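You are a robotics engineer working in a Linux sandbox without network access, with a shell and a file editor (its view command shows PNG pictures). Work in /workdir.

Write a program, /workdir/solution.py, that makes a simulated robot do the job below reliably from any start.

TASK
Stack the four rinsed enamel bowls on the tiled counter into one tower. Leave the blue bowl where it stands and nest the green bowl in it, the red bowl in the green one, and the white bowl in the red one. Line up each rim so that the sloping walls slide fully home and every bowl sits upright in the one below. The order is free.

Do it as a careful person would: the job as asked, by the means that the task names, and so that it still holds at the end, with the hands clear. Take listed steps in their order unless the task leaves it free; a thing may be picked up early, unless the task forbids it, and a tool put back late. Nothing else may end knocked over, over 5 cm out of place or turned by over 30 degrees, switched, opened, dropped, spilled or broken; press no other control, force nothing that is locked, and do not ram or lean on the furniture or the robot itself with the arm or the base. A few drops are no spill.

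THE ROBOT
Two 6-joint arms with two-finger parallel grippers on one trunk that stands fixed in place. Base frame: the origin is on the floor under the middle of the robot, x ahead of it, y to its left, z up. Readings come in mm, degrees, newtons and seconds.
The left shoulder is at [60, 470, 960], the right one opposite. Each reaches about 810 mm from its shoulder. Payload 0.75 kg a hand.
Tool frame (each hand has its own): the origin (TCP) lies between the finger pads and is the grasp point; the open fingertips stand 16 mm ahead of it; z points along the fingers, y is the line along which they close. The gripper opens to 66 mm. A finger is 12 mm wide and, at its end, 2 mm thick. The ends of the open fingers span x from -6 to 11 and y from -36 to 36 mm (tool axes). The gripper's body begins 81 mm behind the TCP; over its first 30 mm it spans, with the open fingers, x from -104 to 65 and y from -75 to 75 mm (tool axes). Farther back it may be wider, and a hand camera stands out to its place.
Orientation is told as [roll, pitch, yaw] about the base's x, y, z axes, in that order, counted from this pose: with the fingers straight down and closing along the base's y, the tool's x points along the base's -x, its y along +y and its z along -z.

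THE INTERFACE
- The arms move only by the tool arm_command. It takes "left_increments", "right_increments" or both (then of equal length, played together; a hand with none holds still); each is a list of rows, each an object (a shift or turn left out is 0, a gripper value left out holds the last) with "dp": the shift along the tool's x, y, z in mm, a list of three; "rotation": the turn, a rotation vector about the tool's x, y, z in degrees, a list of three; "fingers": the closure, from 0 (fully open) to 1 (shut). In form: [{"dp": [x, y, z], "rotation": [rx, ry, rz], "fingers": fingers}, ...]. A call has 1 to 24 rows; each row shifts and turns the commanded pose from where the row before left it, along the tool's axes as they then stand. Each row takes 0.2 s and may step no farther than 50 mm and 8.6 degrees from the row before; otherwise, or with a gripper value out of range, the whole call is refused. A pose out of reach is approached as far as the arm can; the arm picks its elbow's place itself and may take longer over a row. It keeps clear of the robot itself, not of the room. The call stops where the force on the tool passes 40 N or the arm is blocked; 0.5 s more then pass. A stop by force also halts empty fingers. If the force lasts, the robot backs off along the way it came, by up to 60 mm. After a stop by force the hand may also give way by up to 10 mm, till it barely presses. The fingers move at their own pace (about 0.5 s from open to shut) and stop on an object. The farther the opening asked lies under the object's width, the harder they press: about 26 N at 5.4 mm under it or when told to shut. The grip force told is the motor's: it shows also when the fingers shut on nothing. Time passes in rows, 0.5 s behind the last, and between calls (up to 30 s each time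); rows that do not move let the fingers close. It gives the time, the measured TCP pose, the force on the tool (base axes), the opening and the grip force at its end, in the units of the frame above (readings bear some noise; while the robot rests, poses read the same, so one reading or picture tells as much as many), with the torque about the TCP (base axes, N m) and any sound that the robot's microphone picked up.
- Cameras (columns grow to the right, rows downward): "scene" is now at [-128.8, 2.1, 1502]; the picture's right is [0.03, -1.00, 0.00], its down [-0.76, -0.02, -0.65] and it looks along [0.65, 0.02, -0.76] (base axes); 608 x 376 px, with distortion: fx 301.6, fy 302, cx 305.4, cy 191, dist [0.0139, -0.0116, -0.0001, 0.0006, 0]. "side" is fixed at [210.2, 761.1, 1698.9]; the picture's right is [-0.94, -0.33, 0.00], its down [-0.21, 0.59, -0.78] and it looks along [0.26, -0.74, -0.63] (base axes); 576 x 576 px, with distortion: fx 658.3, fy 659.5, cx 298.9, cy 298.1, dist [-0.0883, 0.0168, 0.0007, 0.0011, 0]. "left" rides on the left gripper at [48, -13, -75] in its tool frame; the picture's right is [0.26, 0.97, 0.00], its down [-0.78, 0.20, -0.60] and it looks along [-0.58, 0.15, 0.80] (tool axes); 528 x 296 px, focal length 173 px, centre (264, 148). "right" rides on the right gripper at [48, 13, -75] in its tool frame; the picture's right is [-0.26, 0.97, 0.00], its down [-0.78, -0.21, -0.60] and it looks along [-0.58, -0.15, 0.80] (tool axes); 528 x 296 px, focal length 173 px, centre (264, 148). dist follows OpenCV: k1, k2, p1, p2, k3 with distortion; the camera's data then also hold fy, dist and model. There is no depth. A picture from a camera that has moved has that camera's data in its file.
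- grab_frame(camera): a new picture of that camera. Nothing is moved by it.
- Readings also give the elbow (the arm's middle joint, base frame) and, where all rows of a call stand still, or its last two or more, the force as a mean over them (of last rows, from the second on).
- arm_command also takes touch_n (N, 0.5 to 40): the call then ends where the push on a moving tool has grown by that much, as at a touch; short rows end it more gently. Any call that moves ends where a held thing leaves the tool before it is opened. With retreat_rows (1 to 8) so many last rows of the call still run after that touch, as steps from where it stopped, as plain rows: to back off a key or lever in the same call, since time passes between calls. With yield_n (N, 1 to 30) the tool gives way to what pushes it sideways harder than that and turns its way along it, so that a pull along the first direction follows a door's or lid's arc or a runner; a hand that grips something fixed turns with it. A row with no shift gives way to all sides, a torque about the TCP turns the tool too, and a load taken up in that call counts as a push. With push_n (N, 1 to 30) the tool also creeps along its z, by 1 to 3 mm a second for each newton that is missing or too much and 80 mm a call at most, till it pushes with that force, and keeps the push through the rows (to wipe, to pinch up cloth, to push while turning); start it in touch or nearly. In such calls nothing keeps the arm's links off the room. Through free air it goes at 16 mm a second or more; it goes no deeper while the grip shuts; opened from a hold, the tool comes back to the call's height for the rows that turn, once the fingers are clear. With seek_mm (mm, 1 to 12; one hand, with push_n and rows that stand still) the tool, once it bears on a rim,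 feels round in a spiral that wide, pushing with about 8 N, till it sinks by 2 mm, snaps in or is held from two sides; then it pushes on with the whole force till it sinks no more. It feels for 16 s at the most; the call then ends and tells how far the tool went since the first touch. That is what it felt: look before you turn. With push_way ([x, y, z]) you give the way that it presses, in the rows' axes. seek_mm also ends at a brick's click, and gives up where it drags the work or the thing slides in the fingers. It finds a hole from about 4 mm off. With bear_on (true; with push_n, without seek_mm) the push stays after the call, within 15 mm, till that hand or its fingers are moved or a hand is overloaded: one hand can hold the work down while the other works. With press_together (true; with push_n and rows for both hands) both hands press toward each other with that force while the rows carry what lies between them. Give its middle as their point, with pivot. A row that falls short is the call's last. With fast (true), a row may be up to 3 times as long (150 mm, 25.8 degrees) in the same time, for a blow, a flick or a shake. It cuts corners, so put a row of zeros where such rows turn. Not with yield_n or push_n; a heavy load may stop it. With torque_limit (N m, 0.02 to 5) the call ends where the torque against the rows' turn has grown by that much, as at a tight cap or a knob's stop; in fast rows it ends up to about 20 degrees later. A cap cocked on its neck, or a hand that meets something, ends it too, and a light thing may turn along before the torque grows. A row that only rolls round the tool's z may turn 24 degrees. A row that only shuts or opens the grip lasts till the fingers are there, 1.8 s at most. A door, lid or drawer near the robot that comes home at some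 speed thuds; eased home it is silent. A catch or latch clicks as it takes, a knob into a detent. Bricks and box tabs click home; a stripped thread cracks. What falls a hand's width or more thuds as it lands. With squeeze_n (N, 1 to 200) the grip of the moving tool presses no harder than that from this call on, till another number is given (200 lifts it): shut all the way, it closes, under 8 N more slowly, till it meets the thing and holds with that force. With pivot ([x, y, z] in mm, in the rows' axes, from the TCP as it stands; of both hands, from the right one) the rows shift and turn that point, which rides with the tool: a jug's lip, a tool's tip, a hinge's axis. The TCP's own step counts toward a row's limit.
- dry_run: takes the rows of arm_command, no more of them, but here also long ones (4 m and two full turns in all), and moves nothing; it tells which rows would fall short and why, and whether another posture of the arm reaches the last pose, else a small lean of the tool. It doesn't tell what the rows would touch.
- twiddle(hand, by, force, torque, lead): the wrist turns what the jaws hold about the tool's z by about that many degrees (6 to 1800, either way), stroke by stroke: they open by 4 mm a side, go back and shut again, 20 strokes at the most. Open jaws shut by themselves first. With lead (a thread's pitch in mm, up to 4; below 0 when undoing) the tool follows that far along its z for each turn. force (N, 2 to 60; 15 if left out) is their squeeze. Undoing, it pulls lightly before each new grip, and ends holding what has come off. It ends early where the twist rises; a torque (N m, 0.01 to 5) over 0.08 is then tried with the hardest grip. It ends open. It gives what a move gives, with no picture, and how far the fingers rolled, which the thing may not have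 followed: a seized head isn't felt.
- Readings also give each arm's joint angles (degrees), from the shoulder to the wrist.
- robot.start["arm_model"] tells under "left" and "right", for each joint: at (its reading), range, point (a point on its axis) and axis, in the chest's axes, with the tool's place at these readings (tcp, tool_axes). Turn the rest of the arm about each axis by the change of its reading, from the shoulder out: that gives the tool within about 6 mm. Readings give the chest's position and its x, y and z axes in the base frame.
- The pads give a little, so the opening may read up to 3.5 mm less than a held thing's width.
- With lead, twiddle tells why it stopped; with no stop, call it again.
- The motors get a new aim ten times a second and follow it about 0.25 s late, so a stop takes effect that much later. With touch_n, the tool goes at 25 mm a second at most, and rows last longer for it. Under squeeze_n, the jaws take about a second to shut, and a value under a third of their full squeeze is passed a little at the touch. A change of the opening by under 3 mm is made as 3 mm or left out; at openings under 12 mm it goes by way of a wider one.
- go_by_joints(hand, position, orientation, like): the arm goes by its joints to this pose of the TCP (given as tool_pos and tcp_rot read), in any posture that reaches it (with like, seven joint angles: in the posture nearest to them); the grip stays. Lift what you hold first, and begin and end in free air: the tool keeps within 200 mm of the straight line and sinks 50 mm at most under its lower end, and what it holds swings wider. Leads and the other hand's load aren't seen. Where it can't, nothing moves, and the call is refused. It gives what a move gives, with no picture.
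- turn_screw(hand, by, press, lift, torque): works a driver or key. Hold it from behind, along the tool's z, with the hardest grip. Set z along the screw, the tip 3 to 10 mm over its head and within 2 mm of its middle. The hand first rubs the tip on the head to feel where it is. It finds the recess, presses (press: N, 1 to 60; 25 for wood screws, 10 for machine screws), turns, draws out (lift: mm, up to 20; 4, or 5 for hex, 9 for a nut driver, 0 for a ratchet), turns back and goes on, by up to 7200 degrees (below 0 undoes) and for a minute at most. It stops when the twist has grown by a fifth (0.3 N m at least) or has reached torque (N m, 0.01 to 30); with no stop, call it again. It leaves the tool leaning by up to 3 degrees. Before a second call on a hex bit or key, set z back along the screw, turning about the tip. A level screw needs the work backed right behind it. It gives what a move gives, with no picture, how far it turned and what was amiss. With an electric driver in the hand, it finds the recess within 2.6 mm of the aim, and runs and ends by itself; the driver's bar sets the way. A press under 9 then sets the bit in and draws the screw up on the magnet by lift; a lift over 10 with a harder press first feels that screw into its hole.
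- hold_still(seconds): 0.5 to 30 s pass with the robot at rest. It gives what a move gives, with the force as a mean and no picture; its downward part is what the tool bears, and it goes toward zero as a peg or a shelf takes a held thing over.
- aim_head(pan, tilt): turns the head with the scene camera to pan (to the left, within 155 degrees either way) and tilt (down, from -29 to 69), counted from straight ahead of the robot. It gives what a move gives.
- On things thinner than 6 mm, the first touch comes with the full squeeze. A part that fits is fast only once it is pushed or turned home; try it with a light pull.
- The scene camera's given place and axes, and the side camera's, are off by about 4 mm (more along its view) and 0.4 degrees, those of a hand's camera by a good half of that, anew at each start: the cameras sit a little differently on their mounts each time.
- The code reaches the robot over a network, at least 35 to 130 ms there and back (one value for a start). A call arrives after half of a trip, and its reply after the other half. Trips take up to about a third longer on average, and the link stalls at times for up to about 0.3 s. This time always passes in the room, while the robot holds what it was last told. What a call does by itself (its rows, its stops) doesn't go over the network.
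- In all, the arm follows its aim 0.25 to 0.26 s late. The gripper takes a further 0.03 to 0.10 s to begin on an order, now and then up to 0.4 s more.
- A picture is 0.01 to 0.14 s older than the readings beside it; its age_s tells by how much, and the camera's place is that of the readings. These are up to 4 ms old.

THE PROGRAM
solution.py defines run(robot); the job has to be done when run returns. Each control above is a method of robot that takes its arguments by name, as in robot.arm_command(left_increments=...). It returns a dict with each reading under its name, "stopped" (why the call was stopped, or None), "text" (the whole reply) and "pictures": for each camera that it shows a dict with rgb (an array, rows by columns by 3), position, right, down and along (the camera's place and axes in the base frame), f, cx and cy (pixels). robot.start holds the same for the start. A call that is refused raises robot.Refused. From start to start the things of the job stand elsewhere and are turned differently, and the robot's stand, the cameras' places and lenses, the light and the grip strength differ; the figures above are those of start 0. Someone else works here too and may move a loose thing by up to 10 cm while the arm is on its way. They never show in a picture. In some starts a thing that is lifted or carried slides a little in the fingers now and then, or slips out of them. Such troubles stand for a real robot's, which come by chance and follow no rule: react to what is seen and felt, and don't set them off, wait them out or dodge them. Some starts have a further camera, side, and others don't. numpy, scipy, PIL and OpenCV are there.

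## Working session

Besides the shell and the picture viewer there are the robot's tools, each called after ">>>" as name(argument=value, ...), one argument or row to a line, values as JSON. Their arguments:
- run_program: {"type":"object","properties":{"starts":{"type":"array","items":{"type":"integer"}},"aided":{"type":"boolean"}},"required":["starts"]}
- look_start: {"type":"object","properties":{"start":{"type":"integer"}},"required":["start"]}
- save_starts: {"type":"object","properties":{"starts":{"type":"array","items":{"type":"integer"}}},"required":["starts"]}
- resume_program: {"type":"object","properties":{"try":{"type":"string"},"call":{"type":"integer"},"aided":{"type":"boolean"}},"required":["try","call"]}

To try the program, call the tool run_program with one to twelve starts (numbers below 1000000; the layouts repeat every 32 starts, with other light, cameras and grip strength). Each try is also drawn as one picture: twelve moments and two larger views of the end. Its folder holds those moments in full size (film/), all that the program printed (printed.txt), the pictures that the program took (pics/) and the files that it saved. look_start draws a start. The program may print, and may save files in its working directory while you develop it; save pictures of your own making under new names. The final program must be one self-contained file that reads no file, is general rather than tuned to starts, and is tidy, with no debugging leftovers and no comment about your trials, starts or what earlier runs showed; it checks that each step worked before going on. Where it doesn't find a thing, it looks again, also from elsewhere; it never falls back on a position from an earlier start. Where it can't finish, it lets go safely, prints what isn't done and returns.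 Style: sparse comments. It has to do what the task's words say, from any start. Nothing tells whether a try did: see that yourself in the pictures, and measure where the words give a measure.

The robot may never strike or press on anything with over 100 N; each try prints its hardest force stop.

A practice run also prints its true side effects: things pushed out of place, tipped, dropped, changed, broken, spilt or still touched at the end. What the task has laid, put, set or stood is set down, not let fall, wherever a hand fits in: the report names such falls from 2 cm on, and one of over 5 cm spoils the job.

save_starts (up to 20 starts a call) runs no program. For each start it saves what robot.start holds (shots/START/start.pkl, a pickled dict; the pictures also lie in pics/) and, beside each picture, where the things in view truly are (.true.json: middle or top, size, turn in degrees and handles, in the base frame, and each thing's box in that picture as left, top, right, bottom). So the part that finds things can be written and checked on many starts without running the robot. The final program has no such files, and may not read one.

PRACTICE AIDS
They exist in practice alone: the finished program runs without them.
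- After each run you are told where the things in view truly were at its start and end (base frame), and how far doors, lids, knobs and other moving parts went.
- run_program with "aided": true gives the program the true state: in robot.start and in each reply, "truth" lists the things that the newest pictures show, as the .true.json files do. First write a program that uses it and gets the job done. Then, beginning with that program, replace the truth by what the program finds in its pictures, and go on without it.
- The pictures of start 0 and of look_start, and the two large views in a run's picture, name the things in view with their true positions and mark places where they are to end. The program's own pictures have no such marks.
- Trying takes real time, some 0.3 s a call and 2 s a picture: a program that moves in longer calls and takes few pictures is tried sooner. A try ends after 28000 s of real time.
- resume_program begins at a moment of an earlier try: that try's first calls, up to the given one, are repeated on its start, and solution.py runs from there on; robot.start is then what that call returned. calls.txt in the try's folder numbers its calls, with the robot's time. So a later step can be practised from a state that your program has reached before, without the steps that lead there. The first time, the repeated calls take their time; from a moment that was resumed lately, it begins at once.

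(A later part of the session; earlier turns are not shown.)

```bash
cd /workdir && wc -l dev/p*.py && cat dev/build.sh && cat dev/p0_head.py && cat dev/p2_hand.py
```

```text
   91 dev/p0_head.py
  202 dev/p1_vision.py
  243 dev/p2_hand.py
  383 dev/p3_job.py
   81 dev/p9_debug.py
 1000 total
#!/bin/bash
cd /workdir
if [ "$1" = final ]; then cat dev/p0_head.py dev/p1_vision.py dev/p2_hand.py dev/p3_job.py | grep -v '# dbg$' > solution.py
else cat dev/p0_head.py dev/p1_vision.py dev/p2_hand.py dev/p3_job.py dev/p9_debug.py > solution.py; fi
cat dev/p0_head.py dev/p1_vision.py dev/p2_hand.py dev/p3_job.py dev/p9_debug.py > dev/sol.py
python -m py_compile solution.py
"""Nests the green, red and white bowls in the blue one.

The head camera finds the bowls. A leaning hand, its camera on top, pinches a bowl's wall and
measures rims from close by: where to grip, how the bowl hangs, and how deep it has sunk.
"""
import cv2
import numpy as np
from scipy.optimize import least_squares
from scipy.spatial.transform import Rotation

UP = np.array([0., 0., 1.])
ORDER = ('blue', 'green', 'red', 'white')
HUE = {'blue': (-1, 0, 1), 'green': (-1, 1, 0), 'red': (1, -1, 0), 'white': (0, 0, 1)}   # weights of r, g, b

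COUNTER_Z = 920.
APRON = 100.            # height of the counter's tiled front
BOWL_HEIGHT = 61.
RIM_Z = COUNTER_Z + BOWL_HEIGHT
RIM_R = 75.
PROFILE = np.array([[RIM_R, 0.], [71., 15.], [67., 28.], [52., 46.], [32., 61.]])  # radius, depth
WALL = 13.              # the upper wall's slope from upright
FACET = 40.             # the wall has a flat every so many degrees; nested flats must line up
SHIFTS = (20, 10, 20, 5, 20, 10)    # turns, one after another, that try out all of a facet
PITCH = 15.             # rim to rim when a bowl is fully home; twice that on crossed flats
LANE = 200.             # so far behind the counter's front a carried bowl clears the appliances

GRIP_R = 68.8
GRIP_DEPTH = 13.
REACH = 570.            # shoulder to wrist
FAR = 722.              # shoulder to a level bowl in the hand
FINGERTIP = np.array([-3., 0., 16.])
FINGER = np.array([[-5, -1, 20], [10, -1, 20], [-5, 3, 20], [10, 3, 20], [-18, -1, -75],
                   [32, -1, -60], [32, -1, -42], [31, 26, -42], [25, 30, -75], [-18, 30, -75.]])
HAND_BALLS = np.array([[-80, 0, -114, 31], [3, 58, -92, 30], [3, -58, -92, 30], [0, 0, -160, 45],
                       [3, 22, 8, 9], [3, -22, 8, 9], [8, 34, -50, 24], [8, -34, -50, 24.]])


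class Trouble(Exception):
    """A step didn't work."""


def unit(v):
    return v / np.linalg.norm(v)


def heading(degrees):
    a = np.radians(degrees)
    return np.stack([np.cos(a), np.sin(a), 0. * a], -1)


def bearing(v):
    return np.degrees(np.arctan2(v[1], v[0]))


def flat(v):
    return np.hypot(v[..., 0], v[..., 1])


def wrap(a, period=360.):
    return (a + period / 2) % period - period / 2


def ramp(x, low, high):
    return np.clip((x - low) / (high - low), 0, 1)


def turn(degrees):
    return Rotation.from_rotvec(np.radians(degrees)).as_matrix()


def turn_of(matrix):
    return np.degrees(Rotation.from_matrix(matrix).as_rotvec())


def angle(a, b):
    return np.degrees(np.arctan2(np.linalg.norm(np.cross(a, b)), a @ b))


def swing(a, b):
    """The shortest turn that takes direction a to b."""
    axis = np.cross(a, b)
    return turn(axis / (np.linalg.norm(axis) + 1e-12) * angle(a, b))


class Rim:
    def __init__(self, centre, normal=UP):
        self.centre, self.normal = np.array(centre, float), np.array(normal, float)

    def ring(self, angles, radius=RIM_R, depth=0.):
        return self.centre + (radius * heading(angles) - depth * UP) @ swing(UP, self.normal).T



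class Hand:
    """One arm. A pose is (position, rotation matrix), with the wrist's known skew taken out."""

    def __init__(self, robot, side):
        self.robot, self.side, self.state = robot, side, robot.start
        self.sign = 1 if side == 'right' else -1
        self.shoulder = np.array([60., -470. * self.sign, 960.])
        self.way = -self.sign   # which way round the rim the hand leans
        self.reach = REACH
        self.skew = np.eye(3)   # from the true orientation to the one that the motors tell
        self.aim = self.told()
        self.lean = 35.
        self.load = None        # the held bowl's rim, in the tool frame
        self.firm = False       # the held bowl sits deep in the fingers
        self.astride = False    # the fingers may be down in a bowl
        self.parked = False

    def told(self):
        rot = Rotation.from_euler('xyz', self.state[self.side + '_tcp_rot'], degrees=True)
        return np.array(self.state[self.side + '_tool_pos']), rot.as_matrix() * [-1, 1, -1]

    def pose(self):
        pos, rot = self.told()
        return pos, self.skew.T @ rot

    def lag(self):
        return self.told()[0] - self.aim[0]

    def give(self):
        """The turn by which the wrist falls short of its aim."""
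        return self.pose()[1] @ self.aim[1].T @ self.skew

    def gap(self):
        return self.state[self.side + '_finger_gap']

    def distance(self, point):
        return flat(point - self.shoulder)

    def wrist(self, pos, rot):
        return pos - 200 * self.skew @ rot[:, 2] - self.shoulder

    def wrist_joints(self, pos, rot):
        """The wrist's bend, and its roll counted the way that turns the camera on top."""
        wrist, rot = self.wrist(pos, rot), self.skew @ rot
        length = np.linalg.norm(wrist)
        slope = np.arcsin(wrist[2] / length) - np.arccos(min((length - 3500 / length) / 600, 1))
        forearm = np.cos(slope) * heading(bearing(wrist)) + np.sin(slope) * UP
        hinge = rot.T @ np.cross(forearm, rot[:, 2])
        roll = np.degrees(np.arctan2(self.way * hinge[0], hinge[1]))
        return angle(forearm, rot[:, 2]), (roll + 90) % 360 - 90

    def drawn_in(self, pos, rot):
        wrist = self.wrist(pos, rot)
        excess = flat(wrist) - np.sqrt(max(self.reach ** 2 - wrist[2] ** 2, 0))
        return pos - max(excess, 0) * heading(bearing(wrist)), rot

    def send(self, rows):
        self.parked = False
        for i in range(0, len(rows), 24):
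            try:
                self.state = self.robot.arm_command(**{self.side + '_increments': rows[i:i + 24]})
            except self.robot.Refused:
                self.aim = self.told()
                raise
            if self.state['stopped']:
                dbg('STOP', self.told()[0], self.gap(), self.state[self.side + '_finger_force'], self.state[self.side + '_force'])  # dbg
                self.aim = self.told()
                stretched = np.linalg.norm(self.wrist(*self.pose())) > self.reach - 15
                if stretched and 'force' in self.state['stopped']:  # there friction reads as force
                    self.reach = max(self.reach - 8, REACH - 24)
                raise Trouble(self.state['stopped'])

    def move(self, *poses, step=40., degrees=7., gap=None):
        rows = []
        for pose in poses:
            pos, rot = self.aim[0], self.skew.T @ self.aim[1]
            goal = self.drawn_in(*pose)
            shift, spin = goal[0] - pos, turn_of(goal[1] @ rot.T)
            count = int(max(np.linalg.norm(shift) / step, np.linalg.norm(spin) / degrees)) + 1
            for part in np.arange(1, count + 1) / count:
                to_pos, to_rot = self.drawn_in(pos + part * shift, turn(part * spin) @ rot)
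                at_pos, at_rot = self.aim
                dp = at_rot.T @ (to_pos - at_pos)
                dp *= min(1, 49 / (np.linalg.norm(dp) + 1e-9))
                self.aim = at_pos + at_rot @ dp, self.skew @ to_rot
                rows.append({'dp': dp.tolist(), 'rotation': turn_of(at_rot.T @ self.aim[1]).tolist()})
        if gap is not None:
            rows[0]['fingers'] = 1 - gap / 66
        self.send(rows)

    def nudge(self, *shifts, spin=np.eye(3)):
        self.move(*((self.aim[0] + shift, spin @ self.skew.T @ self.aim[1]) for shift in shifts), step=15)

    def settle(self, pos, rot):
        """Makes up for the joints' friction; the height comes last and from above."""
        for count in range(7):
            at_pos, at_rot = self.pose()
            miss, spin = pos - at_pos, rot @ at_rot.T
            if count < 3 and (flat(miss) > 4.5 or np.linalg.norm(turn_of(spin)) > 2.5):
                self.nudge(miss * [1, 1, 0], spin=spin)
            elif miss[2] < -1.5:
                self.nudge(miss[2] * UP)
            elif miss[2] > 3.5:
                self.nudge((miss[2] + 40) * UP, (miss[2] + 4) * UP)
            else:
                return flat(miss) < 9
        return False

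    def fingers(self, gap):
        self.send([{'fingers': 1 - gap / 66}, {}])

    def view(self):
        picture = dict(self.robot.grab_frame(camera=self.side)['pictures'][self.side])
        pos, rot = self.pose()
        picture['position'] = pos + self.skew.T @ (picture['position'] - pos)
        for name in ('right', 'down', 'along'):
            picture[name] = self.skew.T @ picture[name]
        finger = FINGER + [0, self.gap() / 2, 0]
        return View(picture, [pos + finger * [1, k, 1] @ rot.T for k in (1, -1)])

    def look(self, colour, guess, span, known):
        """Measures a rim. One whose tilt is known also tells how the wrist is skewed."""
        rim = self.view().measure(colour, guess, span)
        dbg_look(self, colour, guess, rim, span)  # dbg
        if (rim is None or angle(rim.normal, guess.normal) > (13 if known else 30)
                or abs(rim.centre[2] - guess.centre[2]) > 32):
            raise Trouble(f'the {colour} bowl is not seen standing where it was')
        if not known:
            return rim
        pos, skew = self.pose()[0], swing(guess.normal, rim.normal)
        self.skew = self.skew @ skew
        return Rim(pos + skew.T @ (rim.centre - pos), guess.normal)

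    def grip_pose(self, rim, azimuth, depth=GRIP_DEPTH):
        """The fingers astride the wall, leaning along it; azimuth points from them to the middle."""
        inward, wall = heading(azimuth), np.radians(WALL)
        down = np.sin(wall) * inward - np.cos(wall) * UP
        across = self.way * (np.cos(wall) * inward + np.sin(wall) * UP)
        ahead = np.cross(across, down)
        rot = np.c_[ahead, across, down] @ turn([0, self.lean, 0])
        pos = -GRIP_R * inward + depth / np.cos(wall) * down + 5 * ahead - rot @ FINGERTIP
        tilt = swing(UP, rim.normal)
        return rim.centre + tilt @ pos, tilt @ rot

    def carry_pose(self, centre, azimuth, normal=UP):
        """The held bowl at centre and facing along normal, or as nearly so as reach allows."""
        rot = self.grip_pose(Rim(centre), azimuth)[1]
        rot = swing(rot @ self.load.normal, normal) @ rot
        axis = heading(bearing(centre - self.shoulder) - 90)
        for tilt in np.arange(0, 14.1, 0.5):
            pose = centre - turn(tilt * axis) @ rot @ self.load.centre, turn(tilt * axis) @ rot
            if np.linalg.norm(self.wrist(*pose)) <= self.reach:
                break
        return pose

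    @staticmethod
    def room(pos, rot, obstacles):
        """The hand's clearance from bowls with these rim centres."""
        balls = pos + HAND_BALLS[:, :3] @ rot.T
        return min([(np.hypot(np.maximum(flat(balls - top) - RIM_R, 0),
                              np.maximum(balls[:, 2] - top[2], 0)) - HAND_BALLS[:, 3]).min()
                    for top in obstacles], default=99.)

    def best_grip(self, rim, obstacles, dislike=lambda azimuth: 0.):
        """Where round the rim the hand has reach, room and a sound wrist: cost and azimuth.
        A bowl that slips rolls toward the fingers, so these had better be beside it than in front."""
        def cost(azimuth):
            pos, rot = self.grip_pose(rim, azimuth)
            bend, roll = self.wrist_joints(pos, rot)
            housing = pos + rot @ HAND_BALLS[0, :3]
            stretch = max(np.linalg.norm(self.wrist(pos, rot)) - self.reach + 22, 0)
            return (stretch * min(stretch, 30) / 60
                    + max(roll - 150, 0) ** 2 / 12 + max(28 - bend, 0) / 2
                    + max(22 - self.room(pos, rot, obstacles), 0) / 2
                    + max(housing[0] - rim.centre[0], 0) / 4
                    + abs(self.way * (azimuth - facing) + 46) / 25 + 2.5 * heading(azimuth)[0] ** 2
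                    + dislike(azimuth))

        facing = bearing(rim.centre - self.shoulder)
        return min((cost(azimuth), azimuth) for azimuth in facing + self.way * np.arange(-90, 41., 2))

    def take(self, rim):
        pos, rot = self.pose()
        self.load = Rim(rot.T @ (rim.centre - pos), rot.T @ rim.normal)
        self.firm = (self.load.centre - FINGERTIP) @ self.load.normal > 7 and self.gap() < 5

    def held(self):
        pos, rot = self.pose()
        return Rim(pos + rot @ self.load.centre, rot @ self.load.normal)

    def check_load(self, colour):
        """Measures how the bowl hangs in the fingers, and gives its rim. Only half of that shows,
        so the fit is tied to a wall between the fingertips, near where they gripped it."""
        def grip(rim):
            tip = pos + rot @ FINGERTIP - rim.centre
            depth = -tip @ rim.normal
            out = np.linalg.norm(tip + depth * rim.normal) + np.tan(np.radians(WALL)) * depth - 69.5
            along = tip @ unit(np.cross(rim.normal, rot[:, 1]))
            return np.array([depth / 12, out / 4, along / 9])

        if self.gap() < 1.5:
            raise Trouble(f'the {colour} bowl slipped out')
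        guess, view, (pos, rot) = self.held(), self.view(), self.pose()
        before = grip(guess) * [1, 0, 1]
        rim = view.measure(colour, guess, 25, (lambda rim: grip(rim) - before) if self.gap() < 4.5 else None)
        dbg_look(self, colour, guess, rim, 25)  # dbg
        if rim is None:
            self.firm = self.firm and self.gap() < 4.5 and view.fills(colour, guess)
        elif np.linalg.norm(rim.centre - guess.centre) > 40 or angle(rim.normal, guess.normal) > 15:
            self.firm = False
        else:
            self.take(rim)
        return rim or guess

    def withdraw(self):
        """Rises along the wall that the fingers straddle."""
        pos, rot = self.pose()
        self.move((pos + 60 * unit(UP - rot[2, 1] * rot[:, 1]), rot), step=15)
        self.astride = False

    def let_go(self):
        pos, rot = self.pose()
        self.move((pos + UP, rot))      # stop pressing first
        self.load = None
        self.fingers(24)
        self.withdraw()

    def put_down(self, rim_height):
        """Sinks till something bears the held bowl, and lets go."""
        while self.lag()[2] < 10 and self.held().centre[2] - self.lag()[2] > rim_height - 22:
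            self.nudge(-5 * UP)
        dbg('set down lag', self.lag(), self.held().centre[2] - rim_height)  # dbg
        self.let_go()

    def park(self):
        if not self.parked:
            self.skew, self.lean, self.way = np.eye(3), 20., -self.sign
            pos, rot = self.pose()
            self.move((np.r_[pos[:2], max(pos[2], 1120)], rot),
                      self.grip_pose(Rim([340, -520 * self.sign, 1150]), 20 * self.sign))
            self.parked = True
```

```bash
cd /workdir && cat dev/p3_job.py
```

```text
def off_flat(facet, leeway):
    """A cost for azimuths that miss the flats, if one of these is known."""
    return lambda azimuth: 0. if facet is None else (wrap(azimuth - facet, FACET) / leeway) ** 2


def lean_for(distance):
    return np.interp(distance, (620, 700, 750), (35, 48, 56))


class Job:
    def __init__(self, robot):
        self.robot = robot
        self.hands = [Hand(robot, side) for side in ('right', 'left')]
        self.level = 1          # bowls in the tower, all of them home
        self.spots = {}         # rim centres of the loose bowls, by the head camera
        self.tower = None       # the same for the tower's top
        self.front = None       # the counter's front edge
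        self.scene = None       # the head's last view with the hands out of the way
        self.facets = {}        # for a bowl, an azimuth that meets a flat
        self.datum = None       # the hand that measured the tower's top, and its own terms then
        self.refuge = None      # where and how the held bowl can be set down

    def head_view(self):
        return View(self.robot.grab_frame(camera='scene')['pictures']['scene'])

    def outlooks(self):
        for pan in (-5, -28, 22, -5):
            self.robot.aim_head(pan=pan, tilt=42)
            self.scene = self.head_view()
            yield self.scene
        for hand in self.hands:
            for y in (-400, -100):
                hand.way, hand.lean = -hand.sign, 48.
                hand.move(hand.grip_pose(Rim([480, y * hand.sign, 1160]), 75 * hand.sign))
                view = hand.view()
                hand.park()
                yield view

    def survey(self):
        """Finds the tower and the loose bowls; tells whether the next one lies in the tower."""
        top, colour = ORDER[self.level - 1:self.level + 1]
        found = {}
        for view in self.outlooks():
            self.front = self.front or view.counter_front(0.)
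            x, span = (self.front + 170, (190, 570)) if self.front else (540, (240, 570))
            for name in set(ORDER[self.level - 1:]) - set(found):
                raised = PITCH * (self.level - 1) * (name == top)
                spot, score = view.find(name, np.array([x, -90, RIM_Z + raised]), span,
                                        PITCH if raised else BOWL_HEIGHT)
                dbg('survey', name, spot, '%.2f' % score)  # dbg
                if score > 0.66:
                    found[name] = spot
            if top in found and colour in found:
                self.tower = found.pop(top)
                self.spots.update(found)
                return False
            if top not in found and self.datum:
                spot, score = view.find(colour, self.tower + PITCH * UP, 130, PITCH)
                dbg('survey nested', colour, spot, '%.2f' % score)  # dbg
                if score > 0.45:
                    self.tower = spot - PITCH * UP
                    return True
        raise Trouble(f'the {top if colour in found else colour} bowl is not found')

    def others(self, colour):
        return [spot for name, spot in self.spots.items() if name != colour]

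    def free_spot(self, colour, cost):
        """The place for that bowl on the counter, clear of the others, with the least cost."""
        bowls = np.array([self.tower, *self.spots.values()])
        front = min(self.front or np.inf, bowls[:, 0].min() - 45)
        xs, ys = np.meshgrid(front + np.arange(46, LANE, 4.), np.arange(-480, 331, 4.))
        places = np.c_[xs.ravel(), ys.ravel(), np.full(xs.size, RIM_Z)]
        room = np.min([flat(places - top) for top in [self.tower, *self.others(colour)]], 0)
        return places[np.argmin(cost(places) + 1.5 * np.maximum(172 - room, 0) + 1e3 * (room < 158)
                                + 0.6 * np.maximum(front + 62 - places[:, 0], 0))]

    def plan(self, colour):
        """The hand that takes the bowl, and where it hands it on if it can't reach the tower."""
        def stretch(hand):
            return max(hand.distance(self.spots[colour]), hand.distance(self.tower))

        def far(places):
            return np.max([hand.distance(places) for hand in self.hands], 0)

        hand = min(self.hands, key=stretch)
        giver = min(self.hands, key=lambda hand: hand.distance(self.spots[colour]))
        taker = min(self.hands, key=lambda hand: hand.distance(self.tower))
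        if stretch(hand) > FAR and giver is not taker:
            spot = self.free_spot(colour, lambda places: np.maximum(far(places), far(places) / 2 + 335))
            if max(far(spot), taker.distance(self.tower)) < stretch(hand) - 15:
                return giver, spot
        if stretch(hand) > FAR + 60:
            raise Trouble(f'the {colour} bowl or the tower is out of reach')
        return hand, None

    def inspect(self, hand, colour, rim, known):
        """Measures the tower's top rim from above, in the hand's own terms."""
        azimuth = hand.best_grip(Rim(self.tower + PITCH * UP), self.others(colour))[1]
        pos, rot = hand.grip_pose(Rim(rim.centre), azimuth)
        hand.move((pos + 115 * UP, rot), (pos + 75 * UP, rot), gap=66)
        return hand.look(colour, rim, 110, known)

    def gauge(self, colour):
        """The rim of the bowl that lies in the tower, measured just as the one under it was."""
        hand, hand.lean, hand.skew, offset = self.datum
        for _ in range(3):
            seen = self.inspect(hand, colour, Rim(self.tower + offset + PITCH * UP), False)
            shift = (seen.centre - 35 * seen.normal - offset - self.tower) * [1, 1, 0]
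            self.tower = self.tower + shift
            if flat(shift) < 25:
                return Rim(seen.centre - offset, seen.normal)
        raise Trouble('the tower was moved')

    def grip_dislike(self, colour, rim, floor):
        """A cost for grips off the flats, or where too little wall stands above floor."""
        return lambda azimuth: (off_flat(self.facets.get(colour), 2.)(azimuth)
                                + max(floor + 16 - rim.ring(azimuth + 180)[2], 0))

    def pinch(self, hand, colour, rim, floor=COUNTER_Z):
        """Grips the wall on a flat; in the tower, no deeper than floor, the next rim's height."""
        def target():
            return hand.grip_pose(rim, azimuth, np.clip(rim.ring(azimuth + 180)[2] - floor - 2, 8, GRIP_DEPTH))

        level = floor == COUNTER_Z
        obstacles = self.others(colour) + ([self.tower] if level else [])
        hand.fingers(40)
        for _ in range(6):
            azimuth = hand.best_grip(rim, obstacles, self.grip_dislike(colour, rim, floor))[1]
            pos, rot = target()
            back = 15 * unit(hand.shoulder - pos)
            hand.move((pos + back + 100 * UP, rot), (pos + 60 * UP, rot))
            before, rim = rim, hand.look(colour, rim, 120, level)
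            if flat(rim.centre - before.centre) > 30:
                continue
            pos, rot = target()
            pos, hand.astride = pos - hand.lag() * [0, 0, 1], True
            hand.move((pos + 30 * UP, rot), (pos + 6 * UP, rot), step=15)
            before, rim = rim, hand.look(colour, rim, 110, level)
            if flat(rim.centre - before.centre) < 15 and hand.settle(*target()):
                dbg('grip', colour, 'az %.0f' % azimuth, 'miss', hand.pose()[0] - target()[0], dbg_joints(hand))  # dbg
                hand.fingers(0)
                dbg('pinch gap', hand.gap())  # dbg
                if 1.5 < hand.gap() < 4.2:
                    hand.take(rim)
                    self.facets[colour] = azimuth
                    self.refuge = np.r_[rim.centre[:2], rim.centre[2] if level else floor + PITCH], azimuth
                    return
                self.facets[colour] = azimuth - 0.35 * FACET * hand.way
                hand.fingers(40)
            else: dbg('no settle', hand.pose()[0] - target()[0], dbg_joints(hand))  # dbg
            hand.withdraw()
        raise Trouble(f'no firm grip on the {colour} bowl')

    def tower_moved(self):
        change = self.head_view().change(self.scene, ORDER[:self.level], self.tower)
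        dbg('tower check %.2f' % change)  # dbg
        return change > 0.12

    def low_way(self, hand, colour, goal, azimuth):
        """Steps toward goal, as (rim centre, azimuth), as far as a bowl held low has room."""
        start, first = self.refuge
        obstacles = [self.tower, *self.others(colour)]
        count = int(flat(goal - start) / 22) + 1
        way = []
        for part in np.arange(1, count + 1) / count:
            place, turned = start + part * (goal - start) * [1, 1, 0], first + part * (azimuth - first)
            place[0] = min(place[0], (self.front or np.inf) + LANE)
            if (min(flat(place - top) for top in obstacles) < 2 * RIM_R + 20
                    or hand.room(*hand.carry_pose(place + 20 * UP, turned), obstacles) < 15):
                break
            way.append((place, turned))
        return way

    def rise(self, hand):
        """Lifts the held bowl till it clears the tower; gives the height to ask for from there on."""
        start, height = hand.held().centre, self.tower[2] + BOWL_HEIGHT + 42
        if start[2] < height - 15:
            dbg_slip(self, hand)  # dbg
            hand.move(hand.carry_pose(np.r_[start[:2], height], self.refuge[1]), step=35)
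            height += np.clip(height - 10 - hand.held().centre[2], 0, 25)
        return height

    def cross(self, hand, goal, azimuth, height):
        hand.move(hand.carry_pose(np.r_[goal[:2], height], azimuth), step=35)
        self.refuge = goal, azimuth

    def carry(self, hand, colour, goal, azimuth):
        """Brings the bowl over goal, low for as long as it can be, so that a slip is a short fall."""
        def check_grip():
            hand.check_load(colour)
            if not hand.firm:
                raise Trouble(f'the {colour} bowl slid in the fingers')

        def move_low(way):
            hand.move(*(hand.carry_pose(place + 45 * UP, turned) for place, turned in way), step=24)
            self.refuge = way[-1]
            check_grip()

        move_low([self.refuge])
        if self.tower_moved():
            raise Trouble('the tower was moved')
        way = self.low_way(hand, colour, goal, azimuth)
        if way:
            move_low(way)
        if flat(goal - self.refuge[0]) > 5:
            height = self.rise(hand)
            check_grip()
            self.cross(hand, goal, azimuth, height)
            hand.check_load(colour)
        if self.tower_moved():
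            self.find_refuge(hand, colour)
            raise Trouble('the tower was moved')

    def find_refuge(self, hand, colour):
        """Draws the held bowl aside to see where the tower is now, and picks a place clear of it."""
        def over(place):
            self.cross(hand, place, self.counter_azimuth(hand, colour, place), self.rise(hand))

        over(np.r_[self.spots[colour][0], self.tower[1] - 300 * hand.sign, RIM_Z])
        spot, score = self.head_view().find(ORDER[self.level - 1], self.tower, 130, PITCH)
        if score > 0.4:
            self.tower = spot
        over(self.free_spot(colour, lambda places: flat(places - self.spots[colour]) / 3
                            + np.maximum(hand.distance(places) - 660, 0)))

    def lower(self, hand, centre, azimuth, twists=(), slant=None):
        """Lowers the bowl to centre and presses lightly, twisting it to and fro. The press tips it
        toward the fingers, so it comes down slanted the other way."""
        slant = UP + 0.05 * heading(azimuth) if slant is None else slant
        stages = [[(45, 0)], [(18, 0)], [(2, 0), (-11, 0)] + [(-11, twist) for twist in twists]]
        shift = np.zeros(3)
        for stage in stages:
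            hand.move(*(hand.carry_pose(centre + shift + rise * UP, azimuth + twist, slant if rise < 40 else UP)
                        for rise, twist in stage), step=10, degrees=3.5)
            dbg('  stage', stage[0][0], 'lag', hand.lag(), 'off', hand.held().centre - centre, hand.state[hand.side + '_force'], dbg_joints(hand))  # dbg
            if stage is stages[0] and hand.lag()[2] > 20:
                self.find_refuge(hand, ORDER[self.level])
                raise Trouble('the bowl met something on its way down')
            shift += np.clip(centre - hand.held().centre, -6, 6) * [1, 1, 0]

    def set_down(self, hand, colour):
        self.lower(hand, *self.refuge)
        self.facets[colour] = self.refuge[1]
        hand.put_down(self.refuge[0][2])

    def nest(self, hand, colour, home):
        """Lowers the held bowl into the tower. Between tries it is righted if it sits askew, or
        turned if its flats don't line up."""
        home = home - 3 * unit(hand.pose()[1][:, 2] * [1, 1, 0])    # the press pushes the hand ahead
        slant, rightings, shifts, limit = None, 0, list(SHIFTS), 0.85 * PITCH
        while True:
            self.lower(hand, home, self.refuge[1], (6, -6, 3, 0), slant)
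            rim = hand.check_load(colour)
            tilt, rise = angle(rim.normal, UP), rim.centre[2] - home[2]
            dbg('SEAT', colour, 'az %.0f' % self.refuge[1], rim.centre - home, 'tilt %.1f' % tilt, np.degrees(rim.normal[:2]), 'give', np.degrees((hand.give() @ UP)[:2]), 'lag', hand.lag(), hand.state[hand.side + '_force'], dbg_tower())  # dbg
            if DBG_LEDGE and self.level not in self.facets: self.facets[self.level] = 0; break  # dbg
            if hand.firm and tilt > (7 if rise > limit else 3) and rightings < 2:
                slant, rightings = hand.give().T @ UP, rightings + 1
            elif hand.firm and rise > limit and shifts:
                limit = max(limit, rise - 7)    # the arm's flex adds to every height read
                self.facets[ORDER[self.level - 1]] = self.refuge[1] + shifts.pop(0)
                self.lift_and_turn(hand, colour, home)
            else:
                break
        self.facets[colour] = self.refuge[1]
        hand.let_go()

    def counter_azimuth(self, hand, colour, place):
        return hand.best_grip(Rim(place), [self.tower, *self.others(colour)])[1]

    def seat_azimuth(self, hand, colour, home, leeway):
        facet = self.facets.get(ORDER[self.level - 1])
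        return hand.best_grip(Rim(home), self.others(colour), off_flat(facet, leeway))[1]

    def lift_and_turn(self, hand, colour, home):
        before, after = self.refuge[1], self.seat_azimuth(hand, colour, home, 2.)
        hand.move(hand.carry_pose(home + 62 * UP, before), hand.carry_pose(home + 62 * UP, after), step=14)
        self.refuge = home, after
        hand.check_load(colour)

    def fetch(self, hand, colour):
        """Takes a bowl from the counter into the tower."""
        top = self.inspect(hand, ORDER[self.level - 1], Rim(self.tower), True).centre
        if flat(top - self.tower) > 40:
            raise Trouble('the tower was moved')
        home, skew = top + PITCH * UP, hand.skew
        self.datum = hand, hand.lean, skew, top - self.tower
        self.pinch(hand, colour, Rim(self.spots[colour]))
        self.carry(hand, colour, home, self.seat_azimuth(hand, colour, home, 4.))
        hand.skew = skew
        self.nest(hand, colour, home)

    def hand_on(self, hand, colour, place):
        self.pinch(hand, colour, Rim(self.spots[colour]))
        offset = self.refuge[0] - self.spots[colour]    # from the head's terms to the hand's
        place = place + np.r_[np.clip(offset[:2], -12, 12), offset[2]]
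        self.carry(hand, colour, place, self.counter_azimuth(hand, colour, place))
        self.set_down(hand, colour)

    def reseat(self, colour, rim):
        """Takes up a bowl that is caught in the tower, and lowers it anew."""
        def cost(choice):
            hand, hand.way, hand.lean = choice
            return (hand.best_grip(rim, self.others(colour), self.grip_dislike(colour, rim, self.tower[2]))[0]
                    + hand.best_grip(Rim(self.tower + PITCH * UP), self.others(colour))[0] + hand.lean / 20)

        self.clear_hands()
        hand, hand.way, hand.lean = min(((hand, way, lean) for hand in self.hands for way in (1, -1)
                                         for lean in (35, 45, 52)), key=cost)
        dbg('RESEAT', hand.side, hand.way, hand.lean)  # dbg
        seen = self.inspect(hand, colour, rim, True)
        floor = seen.centre[2] - (rim.centre[2] - self.tower[2])
        self.pinch(hand, colour, seen, floor)
        if angle(rim.normal, UP) < 8 and rim.centre[2] - self.tower[2] > 1.5 * PITCH:
            self.facets[ORDER[self.level - 1]] = self.facets[colour] + FACET / 2
        self.lift_and_turn(hand, colour, self.refuge[0])
        self.nest(hand, colour, self.refuge[0])

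    def advance(self):
        """One go at the next bowl: sees it home, seats it anew, hands it on, or fetches it."""
        colour = ORDER[self.level]
        if self.survey():
            rim = self.gauge(colour)
            rise, tilt = rim.centre[2] - self.tower[2] - PITCH, angle(rim.normal, UP)
            dbg('GAUGE', colour, len(LOG) - 1, 'rise %.1f tilt %.1f' % (rise, tilt), np.degrees(rim.normal[:2]), dbg_tower())  # dbg
            if rise < -9:
                raise Trouble(f'the {colour} bowl is not in the tower')
            if max(rise, 0) + tilt < 7.5:
                self.tower, self.level, self.datum = self.tower + PITCH * UP, self.level + 1, None
                del self.spots[colour]
            else:
                self.reseat(colour, rim)
            return
        hand, relay = self.plan(colour)
        goal = self.tower if relay is None else relay
        hand.way = -hand.sign
        hand.lean = lean_for(max(hand.distance(self.spots[colour]), hand.distance(goal) + 5 * self.level))
        dbg('PLAN', colour, hand.side, 'lean %.0f' % hand.lean, 'dist %.0f' % hand.distance(goal), 'relay', relay, 'front', self.front)  # dbg
        if relay is None:
            self.fetch(hand, colour)
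        else:
            self.hand_on(hand, colour, relay)

    def clear_hands(self, anywhere=False):
        """Sets down what is still held, at its refuge or just where it is, and parks both hands."""
        for hand in self.hands:
            holding = hand.load is not None and hand.gap() > 1.5
            if holding and anywhere:
                hand.put_down(RIM_Z)
            elif holding:
                if flat(hand.held().centre - self.refuge[0]) > 25:
                    self.cross(hand, *self.refuge, self.rise(hand))
                self.set_down(hand, ORDER[self.level])
            elif hand.astride:
                hand.let_go()
            hand.park()

    def attempt(self, step, **options):
        try:
            step(**options)
        except (Trouble, self.robot.Refused) as trouble:
            dbg('TROUBLE', trouble)  # dbg
            print(f'Setback: {trouble}.')
            return False
        return True


def run(robot):
    job = Job(robot)
    goes = dict.fromkeys(range(1, len(ORDER)), 14)
    while True:
        clear = any(job.attempt(job.clear_hands, anywhere=count > 2) for count in range(6))
        if not clear or not goes.get(job.level):
            break
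        goes[job.level] -= 1
        job.attempt(job.advance)
    loose = ORDER[job.level:]
    print(f'Not nested: {", ".join(loose)}.' if loose else 'All four bowls are nested.')
    if not clear:
        print('The hands could not be drawn clear.')
```

```bash
cd /workdir && cat dev/p1_vision.py; cat dev/p9_debug.py
```

```text
def fit(misses, x, noise):
    """A robust fit of three shifts and two slopes."""
    return least_squares(misses, x, loss='cauchy', f_scale=noise, x_scale=[1, 1, 1, .01, .01], max_nfev=10).x


class View:
    """One picture, with how well each pixel matches each colour."""

    def __init__(self, picture, fingers=()):
        self.cam = picture
        self.eye = np.array(picture['position'], float)
        self.axes = np.array([picture[k] for k in ('right', 'down', 'along')], float)
        self.rgb = cv2.GaussianBlur(np.asarray(picture['rgb'], np.float32), (0, 0), 0.7)
        log = np.log(self.rgb + 8)
        r, b = log[..., 0] - log[..., 1], log[..., 2] - log[..., 1]
        light = self.rgb[..., 1]
        tiles = (r > -0.05) & (r < 0.35) & (b < -0.35) & (light > 60)
        level = 150.
        if tiles.mean() > 0.03:     # the yellow tiles tell the colour cast
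            r = r - (np.median(r[tiles]) - 0.13)
            b = b - np.clip(np.median(b[tiles]) + 0.6, -0.12, 0.12)
            level = np.median(light[tiles])
        plain = ramp(r, -0.15, -0.05) * ramp(r, 0.42, 0.3)
        self.maps = {
            'red': ramp(r, 0.45, 0.8) * ramp(b, 0.25, 0.1),
            'green': ramp(r, -0.03, -0.22) * ramp(b, 0.2, 0.05),
            'blue': ramp(b - r, 0.1, 0.45) * ramp(b, 0., 0.15),
            'white': plain * ramp(b, -0.48, -0.28) * ramp(light / level, 0.4, 0.6),
            'tile': plain * ramp(b, -0.25, -0.4) * ramp(light / level, 0.2, 0.35)}
        hidden = self.shadow(fingers, 9)
        tinted = self.maps['red'] + self.maps['green'] + self.maps['blue'] > 0.4
        hidden[tinted | (light > 0.62 * level)] = 0
        hidden = cv2.morphologyEx(hidden, cv2.MORPH_OPEN, np.ones((5, 5), np.uint8))
        hidden = cv2.morphologyEx(hidden, cv2.MORPH_CLOSE, np.ones((9, 9), np.uint8))
        self.clear = 1 - hidden.astype(np.float32)

    def shadow(self, solids, grow):
        mask = np.zeros(self.rgb.shape[:2], np.uint8)
        for points in solids:
            cv2.fillConvexPoly(mask, cv2.convexHull(self.project(points).astype(np.int32)), 1)
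        return cv2.dilate(mask, np.ones((grow, grow), np.uint8))

    def project(self, points):
        c = self.cam
        d = (points - self.eye) @ self.axes.T
        x, y = (d[..., i] / np.maximum(d[..., 2], 5.) for i in (0, 1))
        if c.get('dist') is not None:
            k1, k2, p1, p2, k3 = c['dist']
            q = np.minimum(x * x + y * y, 2.5)
            s = 1 + q * (k1 + q * (k2 + q * k3))
            x, y = (x * s + 2 * p1 * x * y + p2 * (q + 2 * x * x),
                    y * s + 2 * p2 * x * y + p1 * (q + 2 * y * y))
        return np.stack([c['cx'] + c['f'] * x, c['cy'] + c.get('fy', c['f']) * y], -1)

    @staticmethod
    def sample(image, pixels):
        return cv2.remap(image, pixels.astype(np.float32), None, cv2.INTER_LINEAR)

    def shares(self, colour, centres, depth=BOWL_HEIGHT):
        """For each rim centre: the colour's share inside and outside a bowl's outline, and how
        much of that is in sight."""
        spokes = heading(np.arange(0, 360, 12.))
        toward = self.eye - centres
        ahead, above = (toward @ spokes.T)[..., None], toward[:, 2, None, None]

        def outline(depth, margin):
            profile = PROFILE[PROFILE[:, 1] <= depth]
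            radii, depths = profile.T
            widest = profile[(radii + (ahead - radii) * depths / (above + depths)).argmax(-1)]
            return centres[:, None] + (widest[..., :1] + margin) * spokes - widest[..., 1:] * UP

        inside = np.hstack([outline(min(depth, 30), -8), centres[:, None] + 42 * spokes[::2]])
        shares, seen = [], 1.
        for points in (inside, outline(depth, 9)):
            pixels = self.project(points)
            weight = self.sample(self.clear, pixels)
            hits = (self.sample(self.maps[colour], pixels) * weight).sum(1)
            shares.append(hits / (weight.sum(1) + 1e-6))
            seen = np.minimum(seen, weight.mean(1))
        return *shares, seen

    def fills(self, colour, rim):
        return self.shares(colour, rim.centre[None])[0][0] > 0.3

    def find(self, colour, near, span, depth=BOWL_HEIGHT):
        """The best matching rim centre within span of near and at its height, and its score."""
        span = np.broadcast_to(span, 2)
        for half, step in ((span, max(6., span.max() / 50)), ((12, 12), 2.)):
            grid = np.meshgrid(*(np.arange(-h, h + 1, step) for h in half), [0.])
            centres = near + np.stack(grid, -1).reshape(-1, 3)
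            inside, outside, seen = self.shares(colour, centres, depth)
            scores = (inside - outside) * ramp(seen, 0.08, 0.3)
            near = centres[scores > scores.max() - 0.01]
            near = near[flat(near - centres[scores.argmax()]) < 25].mean(0)
        return near, scores.max()

    def outline(self, rim, angles):
        """Pixels of the rim, or of the wall just under it where that shows from outside."""
        lip, wall = rim.ring(angles), rim.ring(angles, *PROFILE[1])
        outward = (lip - rim.centre) / RIM_R - np.tan(np.radians(WALL + 2)) * rim.normal
        shows = ((self.eye - lip) * outward).sum(1) > 0
        return self.project(np.where(shows[:, None], wall, lip))

    def rim_edges(self, colour, rim, span):
        """Edges across the part of the rim that outlines the bowl: angle, pixel, outward
        direction, and whether the colour ends there or just meets a like one."""
        angles = np.arange(0, 360, 3.)
        points = rim.ring(angles)
        outward = (points - rim.centre) / RIM_R - np.tan(np.radians(WALL + 6)) * rim.normal
        wanted = ((self.eye - points) * outward).sum(1) < 0
        at = self.outline(rim, angles)
        along = self.project(rim.ring(angles + 1)) - self.project(points)
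        out = np.c_[along[:, 1], -along[:, 0]] / (flat(along)[:, None] + 1e-9)
        out *= np.sign(((at - at.mean(0)) * out).sum())
        steps = np.arange(-span - 4, span + 4.1, 0.5)
        pixels = at[:, None] + steps[:, None] * out[:, None]
        tint = self.sample(self.maps[colour], pixels)
        rgb = self.sample(self.rgb, pixels)
        tone = np.sqrt(rgb)
        kernel = np.r_[np.full(6, 1 / 6), 0, np.full(6, -1 / 6)][None]
        drop = cv2.filter2D(tint, -1, kernel)
        alike = cv2.erode(tint, np.ones((1, 13), np.uint8)) > 0.8
        contrast = np.abs(cv2.filter2D(tone, -1, kernel)).sum(2)
        edge = np.maximum(drop, 0.4 * alike * contrast / (contrast + 0.8))
        edge *= cv2.erode(self.sample(self.clear, pixels), np.ones((1, 13), np.uint8)) > 0.99
        edge[:, :8] = edge[:, -8:] = 0
        best = (edge * (1 - 0.25 * (steps / span) ** 2)).argmax(1)
        rows = np.arange(len(best))
        window = np.clip(best[:, None] + np.arange(-4, 5), 0, len(steps) - 1)
        sure = ~alike[rows, best]
        slope = np.where(sure[:, None], np.maximum(-np.gradient(rgb @ HUE[colour], axis=1), 0),
                         np.abs(np.gradient(tone, axis=1)).sum(2))
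        weight = slope[rows[:, None], window] ** 2 + 1e-9
        shift = (weight * steps[window]).sum(1) / weight.sum(1)
        good = wanted & (edge[rows, best] > 0.22)
        return angles[good], (at + shift[:, None] * out)[good], out[good], sure[good]

    def misses(self, rim, angles, pixels, out):
        return ((self.outline(rim, angles) - pixels) * out).sum(1)

    def refine(self, colour, start, spans, tie):
        """Fits a rim's place and tilt to the edges near start; gives it and its support."""
        frame = swing(UP, start.normal)

        def rim_at(x):
            return Rim(start.centre + x[:3], unit(frame @ [x[3], x[4], 1.]))

        def misses(x):
            return self.misses(rim_at(x), angles, edges, out)

        x = np.zeros(5)
        for span in spans:
            angles, edges, out, sure = self.rim_edges(colour, rim_at(x), span)
            if sure.sum() < 15:
                return None, 0.
            weight = np.where(sure, 1., 0.6)
            x = fit(lambda x: np.r_[weight * misses(x), x[:3] / 25, x[3:] / 0.1,
                                    np.tile(tie(rim_at(x)) if tie else [], 40)], x, max(span / 6, 0.8))
        miss = misses(x)
        agreed = angles[np.abs(miss) < 1.5]
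        if len(agreed) < 20 or np.diff(np.r_[agreed, agreed[0] + 360]).max() > (260 if tie else 200):
            return None, 0.
        rim = rim_at(x)
        rim.dbg = (angles, edges, miss)  # dbg
        return rim, (weight * np.exp(-miss ** 2)).sum()

    def measure(self, colour, guess, span, tie=None):
        """The rim of that colour within span of the guess, or None; tie(rim) is held near zero."""
        def best(starts):
            return max((self.refine(colour, start, (24, 14, 8, 4, 3), tie) for start in starts),
                       key=lambda found: found[1])

        finds = [self.find(colour, guess.centre + rise * UP, span) for rise in (0., -12., 12.)]
        starts = [guess] + [Rim(centre, guess.normal) for centre, score in finds if score > 0.3]
        rim, support = best(starts)
        if support < 40:
            tilted = best(Rim(starts[-1].centre, turn(18 * heading(way)) @ guess.normal)
                          for way in (0, 90, 180, 270))
            if tilted[1] > support + 8:
                rim, support = tilted
        rim, support = max((rim, support), *(self.refine(colour, start, (10, 6, 3), tie)
                                             for start in (guess, rim) if start),
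                           key=lambda found: found[1])
        if rim: rim.support = support  # dbg
        return rim if support > 22 and self.fills(colour, rim) else None

    def change(self, before, colours, centre):
        """How much a patch of these colours has spread or given way to tiles since before."""
        around = self.shadow([Rim(centre).ring(np.arange(0, 360, 30.), 190)], 1)
        old, new = (around * (sum(view.maps[name] for name in colours) > 0.6) for view in (before, self))
        spread, bared = new > cv2.dilate(old, None), cv2.erode(old, None) * (self.maps['tile'] > 0.6)
        return (spread.sum() + bared.sum()) / max(old.sum(), 1)

    def counter_front(self, y):
        """The x of the counter's front, by where the lower edge of its tiles shows."""
        ys, xs = np.meshgrid(y + np.arange(-150, 151, 10.), np.arange(200, 700, 2.))
        points = np.stack([xs, ys, np.full_like(xs, COUNTER_Z - APRON)], -1)
        tiled = self.sample(self.maps['tile'], self.project(points)).mean(1) > 0.5
        solid = np.convolve(tiled, np.ones(10), 'valid') == 10
        return xs[solid.argmax(), 0] if solid.any() else None



import pickle, traceback
np.set_printoptions(precision=1, suppress=True, linewidth=250)
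DBG_LEDGE = False; DBG_SLIPS = 0; SLIP = {'n': {}, 'arm': None, 'reset': False}
LOG = []; LINES = []; TRUTH = {'t': [], 'clock': 0}


def dbg(*a):
    LINES.append('%5.1f ' % TRUTH['clock'] + ' '.join(str(x) for x in a))


def dbg_axis(t):
    g = np.array(t['centre']); y = np.radians(t['yaw']); g[:2] -= 2.2 * np.array([np.cos(y), np.sin(y)]); return g + [0, 0, 30]


def dbg_near(p):
    T = [t for t in TRUTH['t'] if 'bowl' in t['name'] and 'centre' in t]
    return min(T, key=lambda t: np.linalg.norm((dbg_axis(t) - p - [0, 0, 6]) * [1, 1, 2])) if T else None


def dbg_tower():
    T = [t for t in TRUTH['t'] if 'bowl' in t['name']]
    C = sorted([t for t in T if 'centre' in t], key=lambda t: t['centre'][2])
    if not C: return ''
    return 'TRUE ' + ' '.join('(%.0f,%.0f,%.0f t%d y%d)' % (*dbg_axis(t), t['tilt'], t['yaw'] % 40) for t in C if flat(dbg_axis(t) - dbg_axis(C[-1])) < 100)


def dbg_joints(hand):
    return 'd %.0f J %s' % (np.linalg.norm(hand.wrist(*hand.pose())), np.array(hand.state[hand.side + '_joint angles'][4:]))


def dbg_look(hand, colour, guess, rim, span):
    LOG[-1].update(span=span, colour=colour, guess=(guess.centre, guess.normal), skew=hand.skew, rim=rim and (rim.centre, rim.normal))
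    if rim is None: return dbg('  look', len(LOG) - 1, colour, 'NONE')
    t = dbg_near(rim.centre); pos, rot = hand.pose()
    tip = pos + rot @ FINGERTIP - rim.centre
    dbg('  look', len(LOG) - 1, colour, 'vs guess', rim.centre - guess.centre, 'n', np.degrees(rim.normal[:2]), 'sup %.0f' % rim.support, 'tipdepth %.1f' % -(tip @ rim.normal), 'gap', hand.gap(),
        *(('| vs true', rim.centre - dbg_axis(t), 'tilt', t['tilt'], 'yaw', t['yaw'] % 40) if t else ()))


def dbg_slip(job, hand):
    n = SLIP['n'].get(job.level, 0)
    if n < DBG_SLIPS:
        SLIP['n'][job.level] = n + 1; SLIP['arm'] = 1 + (n + job.level) % 2
        dbg('SLIPTEST', ORDER[job.level], 'row', SLIP['arm'], 'from', hand.held().centre, 'az %.0f' % job.refuge[1], 'tower', job.tower, 'front', job.front)


class Proxy:
    def __init__(s, r): s.r = r; s.start = r.start; s.Refused = r.Refused; s.last = r.start
    def __getattr__(s, name):
        def call(**k):
            if name == 'arm_command':
                key = [a for a in k if 'increments' in a][0]
                if SLIP['arm'] is not None:
                    n, rows = SLIP['arm'], k[key]; SLIP['arm'] = None; SLIP['reset'] = True
                    if n and s.r.arm_command(**{key: rows[:n]})['stopped']: dbg('early stop')
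                    k = {key: [dict(r, fingers=1) for r in rows[n:] + [{}] * 3], 'squeeze_n': 1.5}
                elif SLIP['reset']:
                    SLIP['reset'] = False; k['squeeze_n'] = 200
            out = getattr(s.r, name)(**k)
            if name == 'grab_frame':
                TRUTH['t'] = out.get('truth') or []
                LOG.append(dict(cam=k['camera'], pic=out['pictures'][k['camera']], truth=TRUTH['t'], state={a: b for a, b in s.last.items() if a not in ('pictures', 'truth', 'text')}))
            else:
                s.last = out; TRUTH['clock'] = out.get('clock', TRUTH['clock'])
            return out
        return call


real_run = run


def run(robot):
    try:
        real_run(Proxy(robot))
    except Exception:
        dbg(traceback.format_exc()); print(traceback.format_exc())
    finally:
        open('notes.txt', 'w').write('\n'.join(LINES) + '\n')
        pickle.dump(LOG, open('log.pkl', 'wb'))
```

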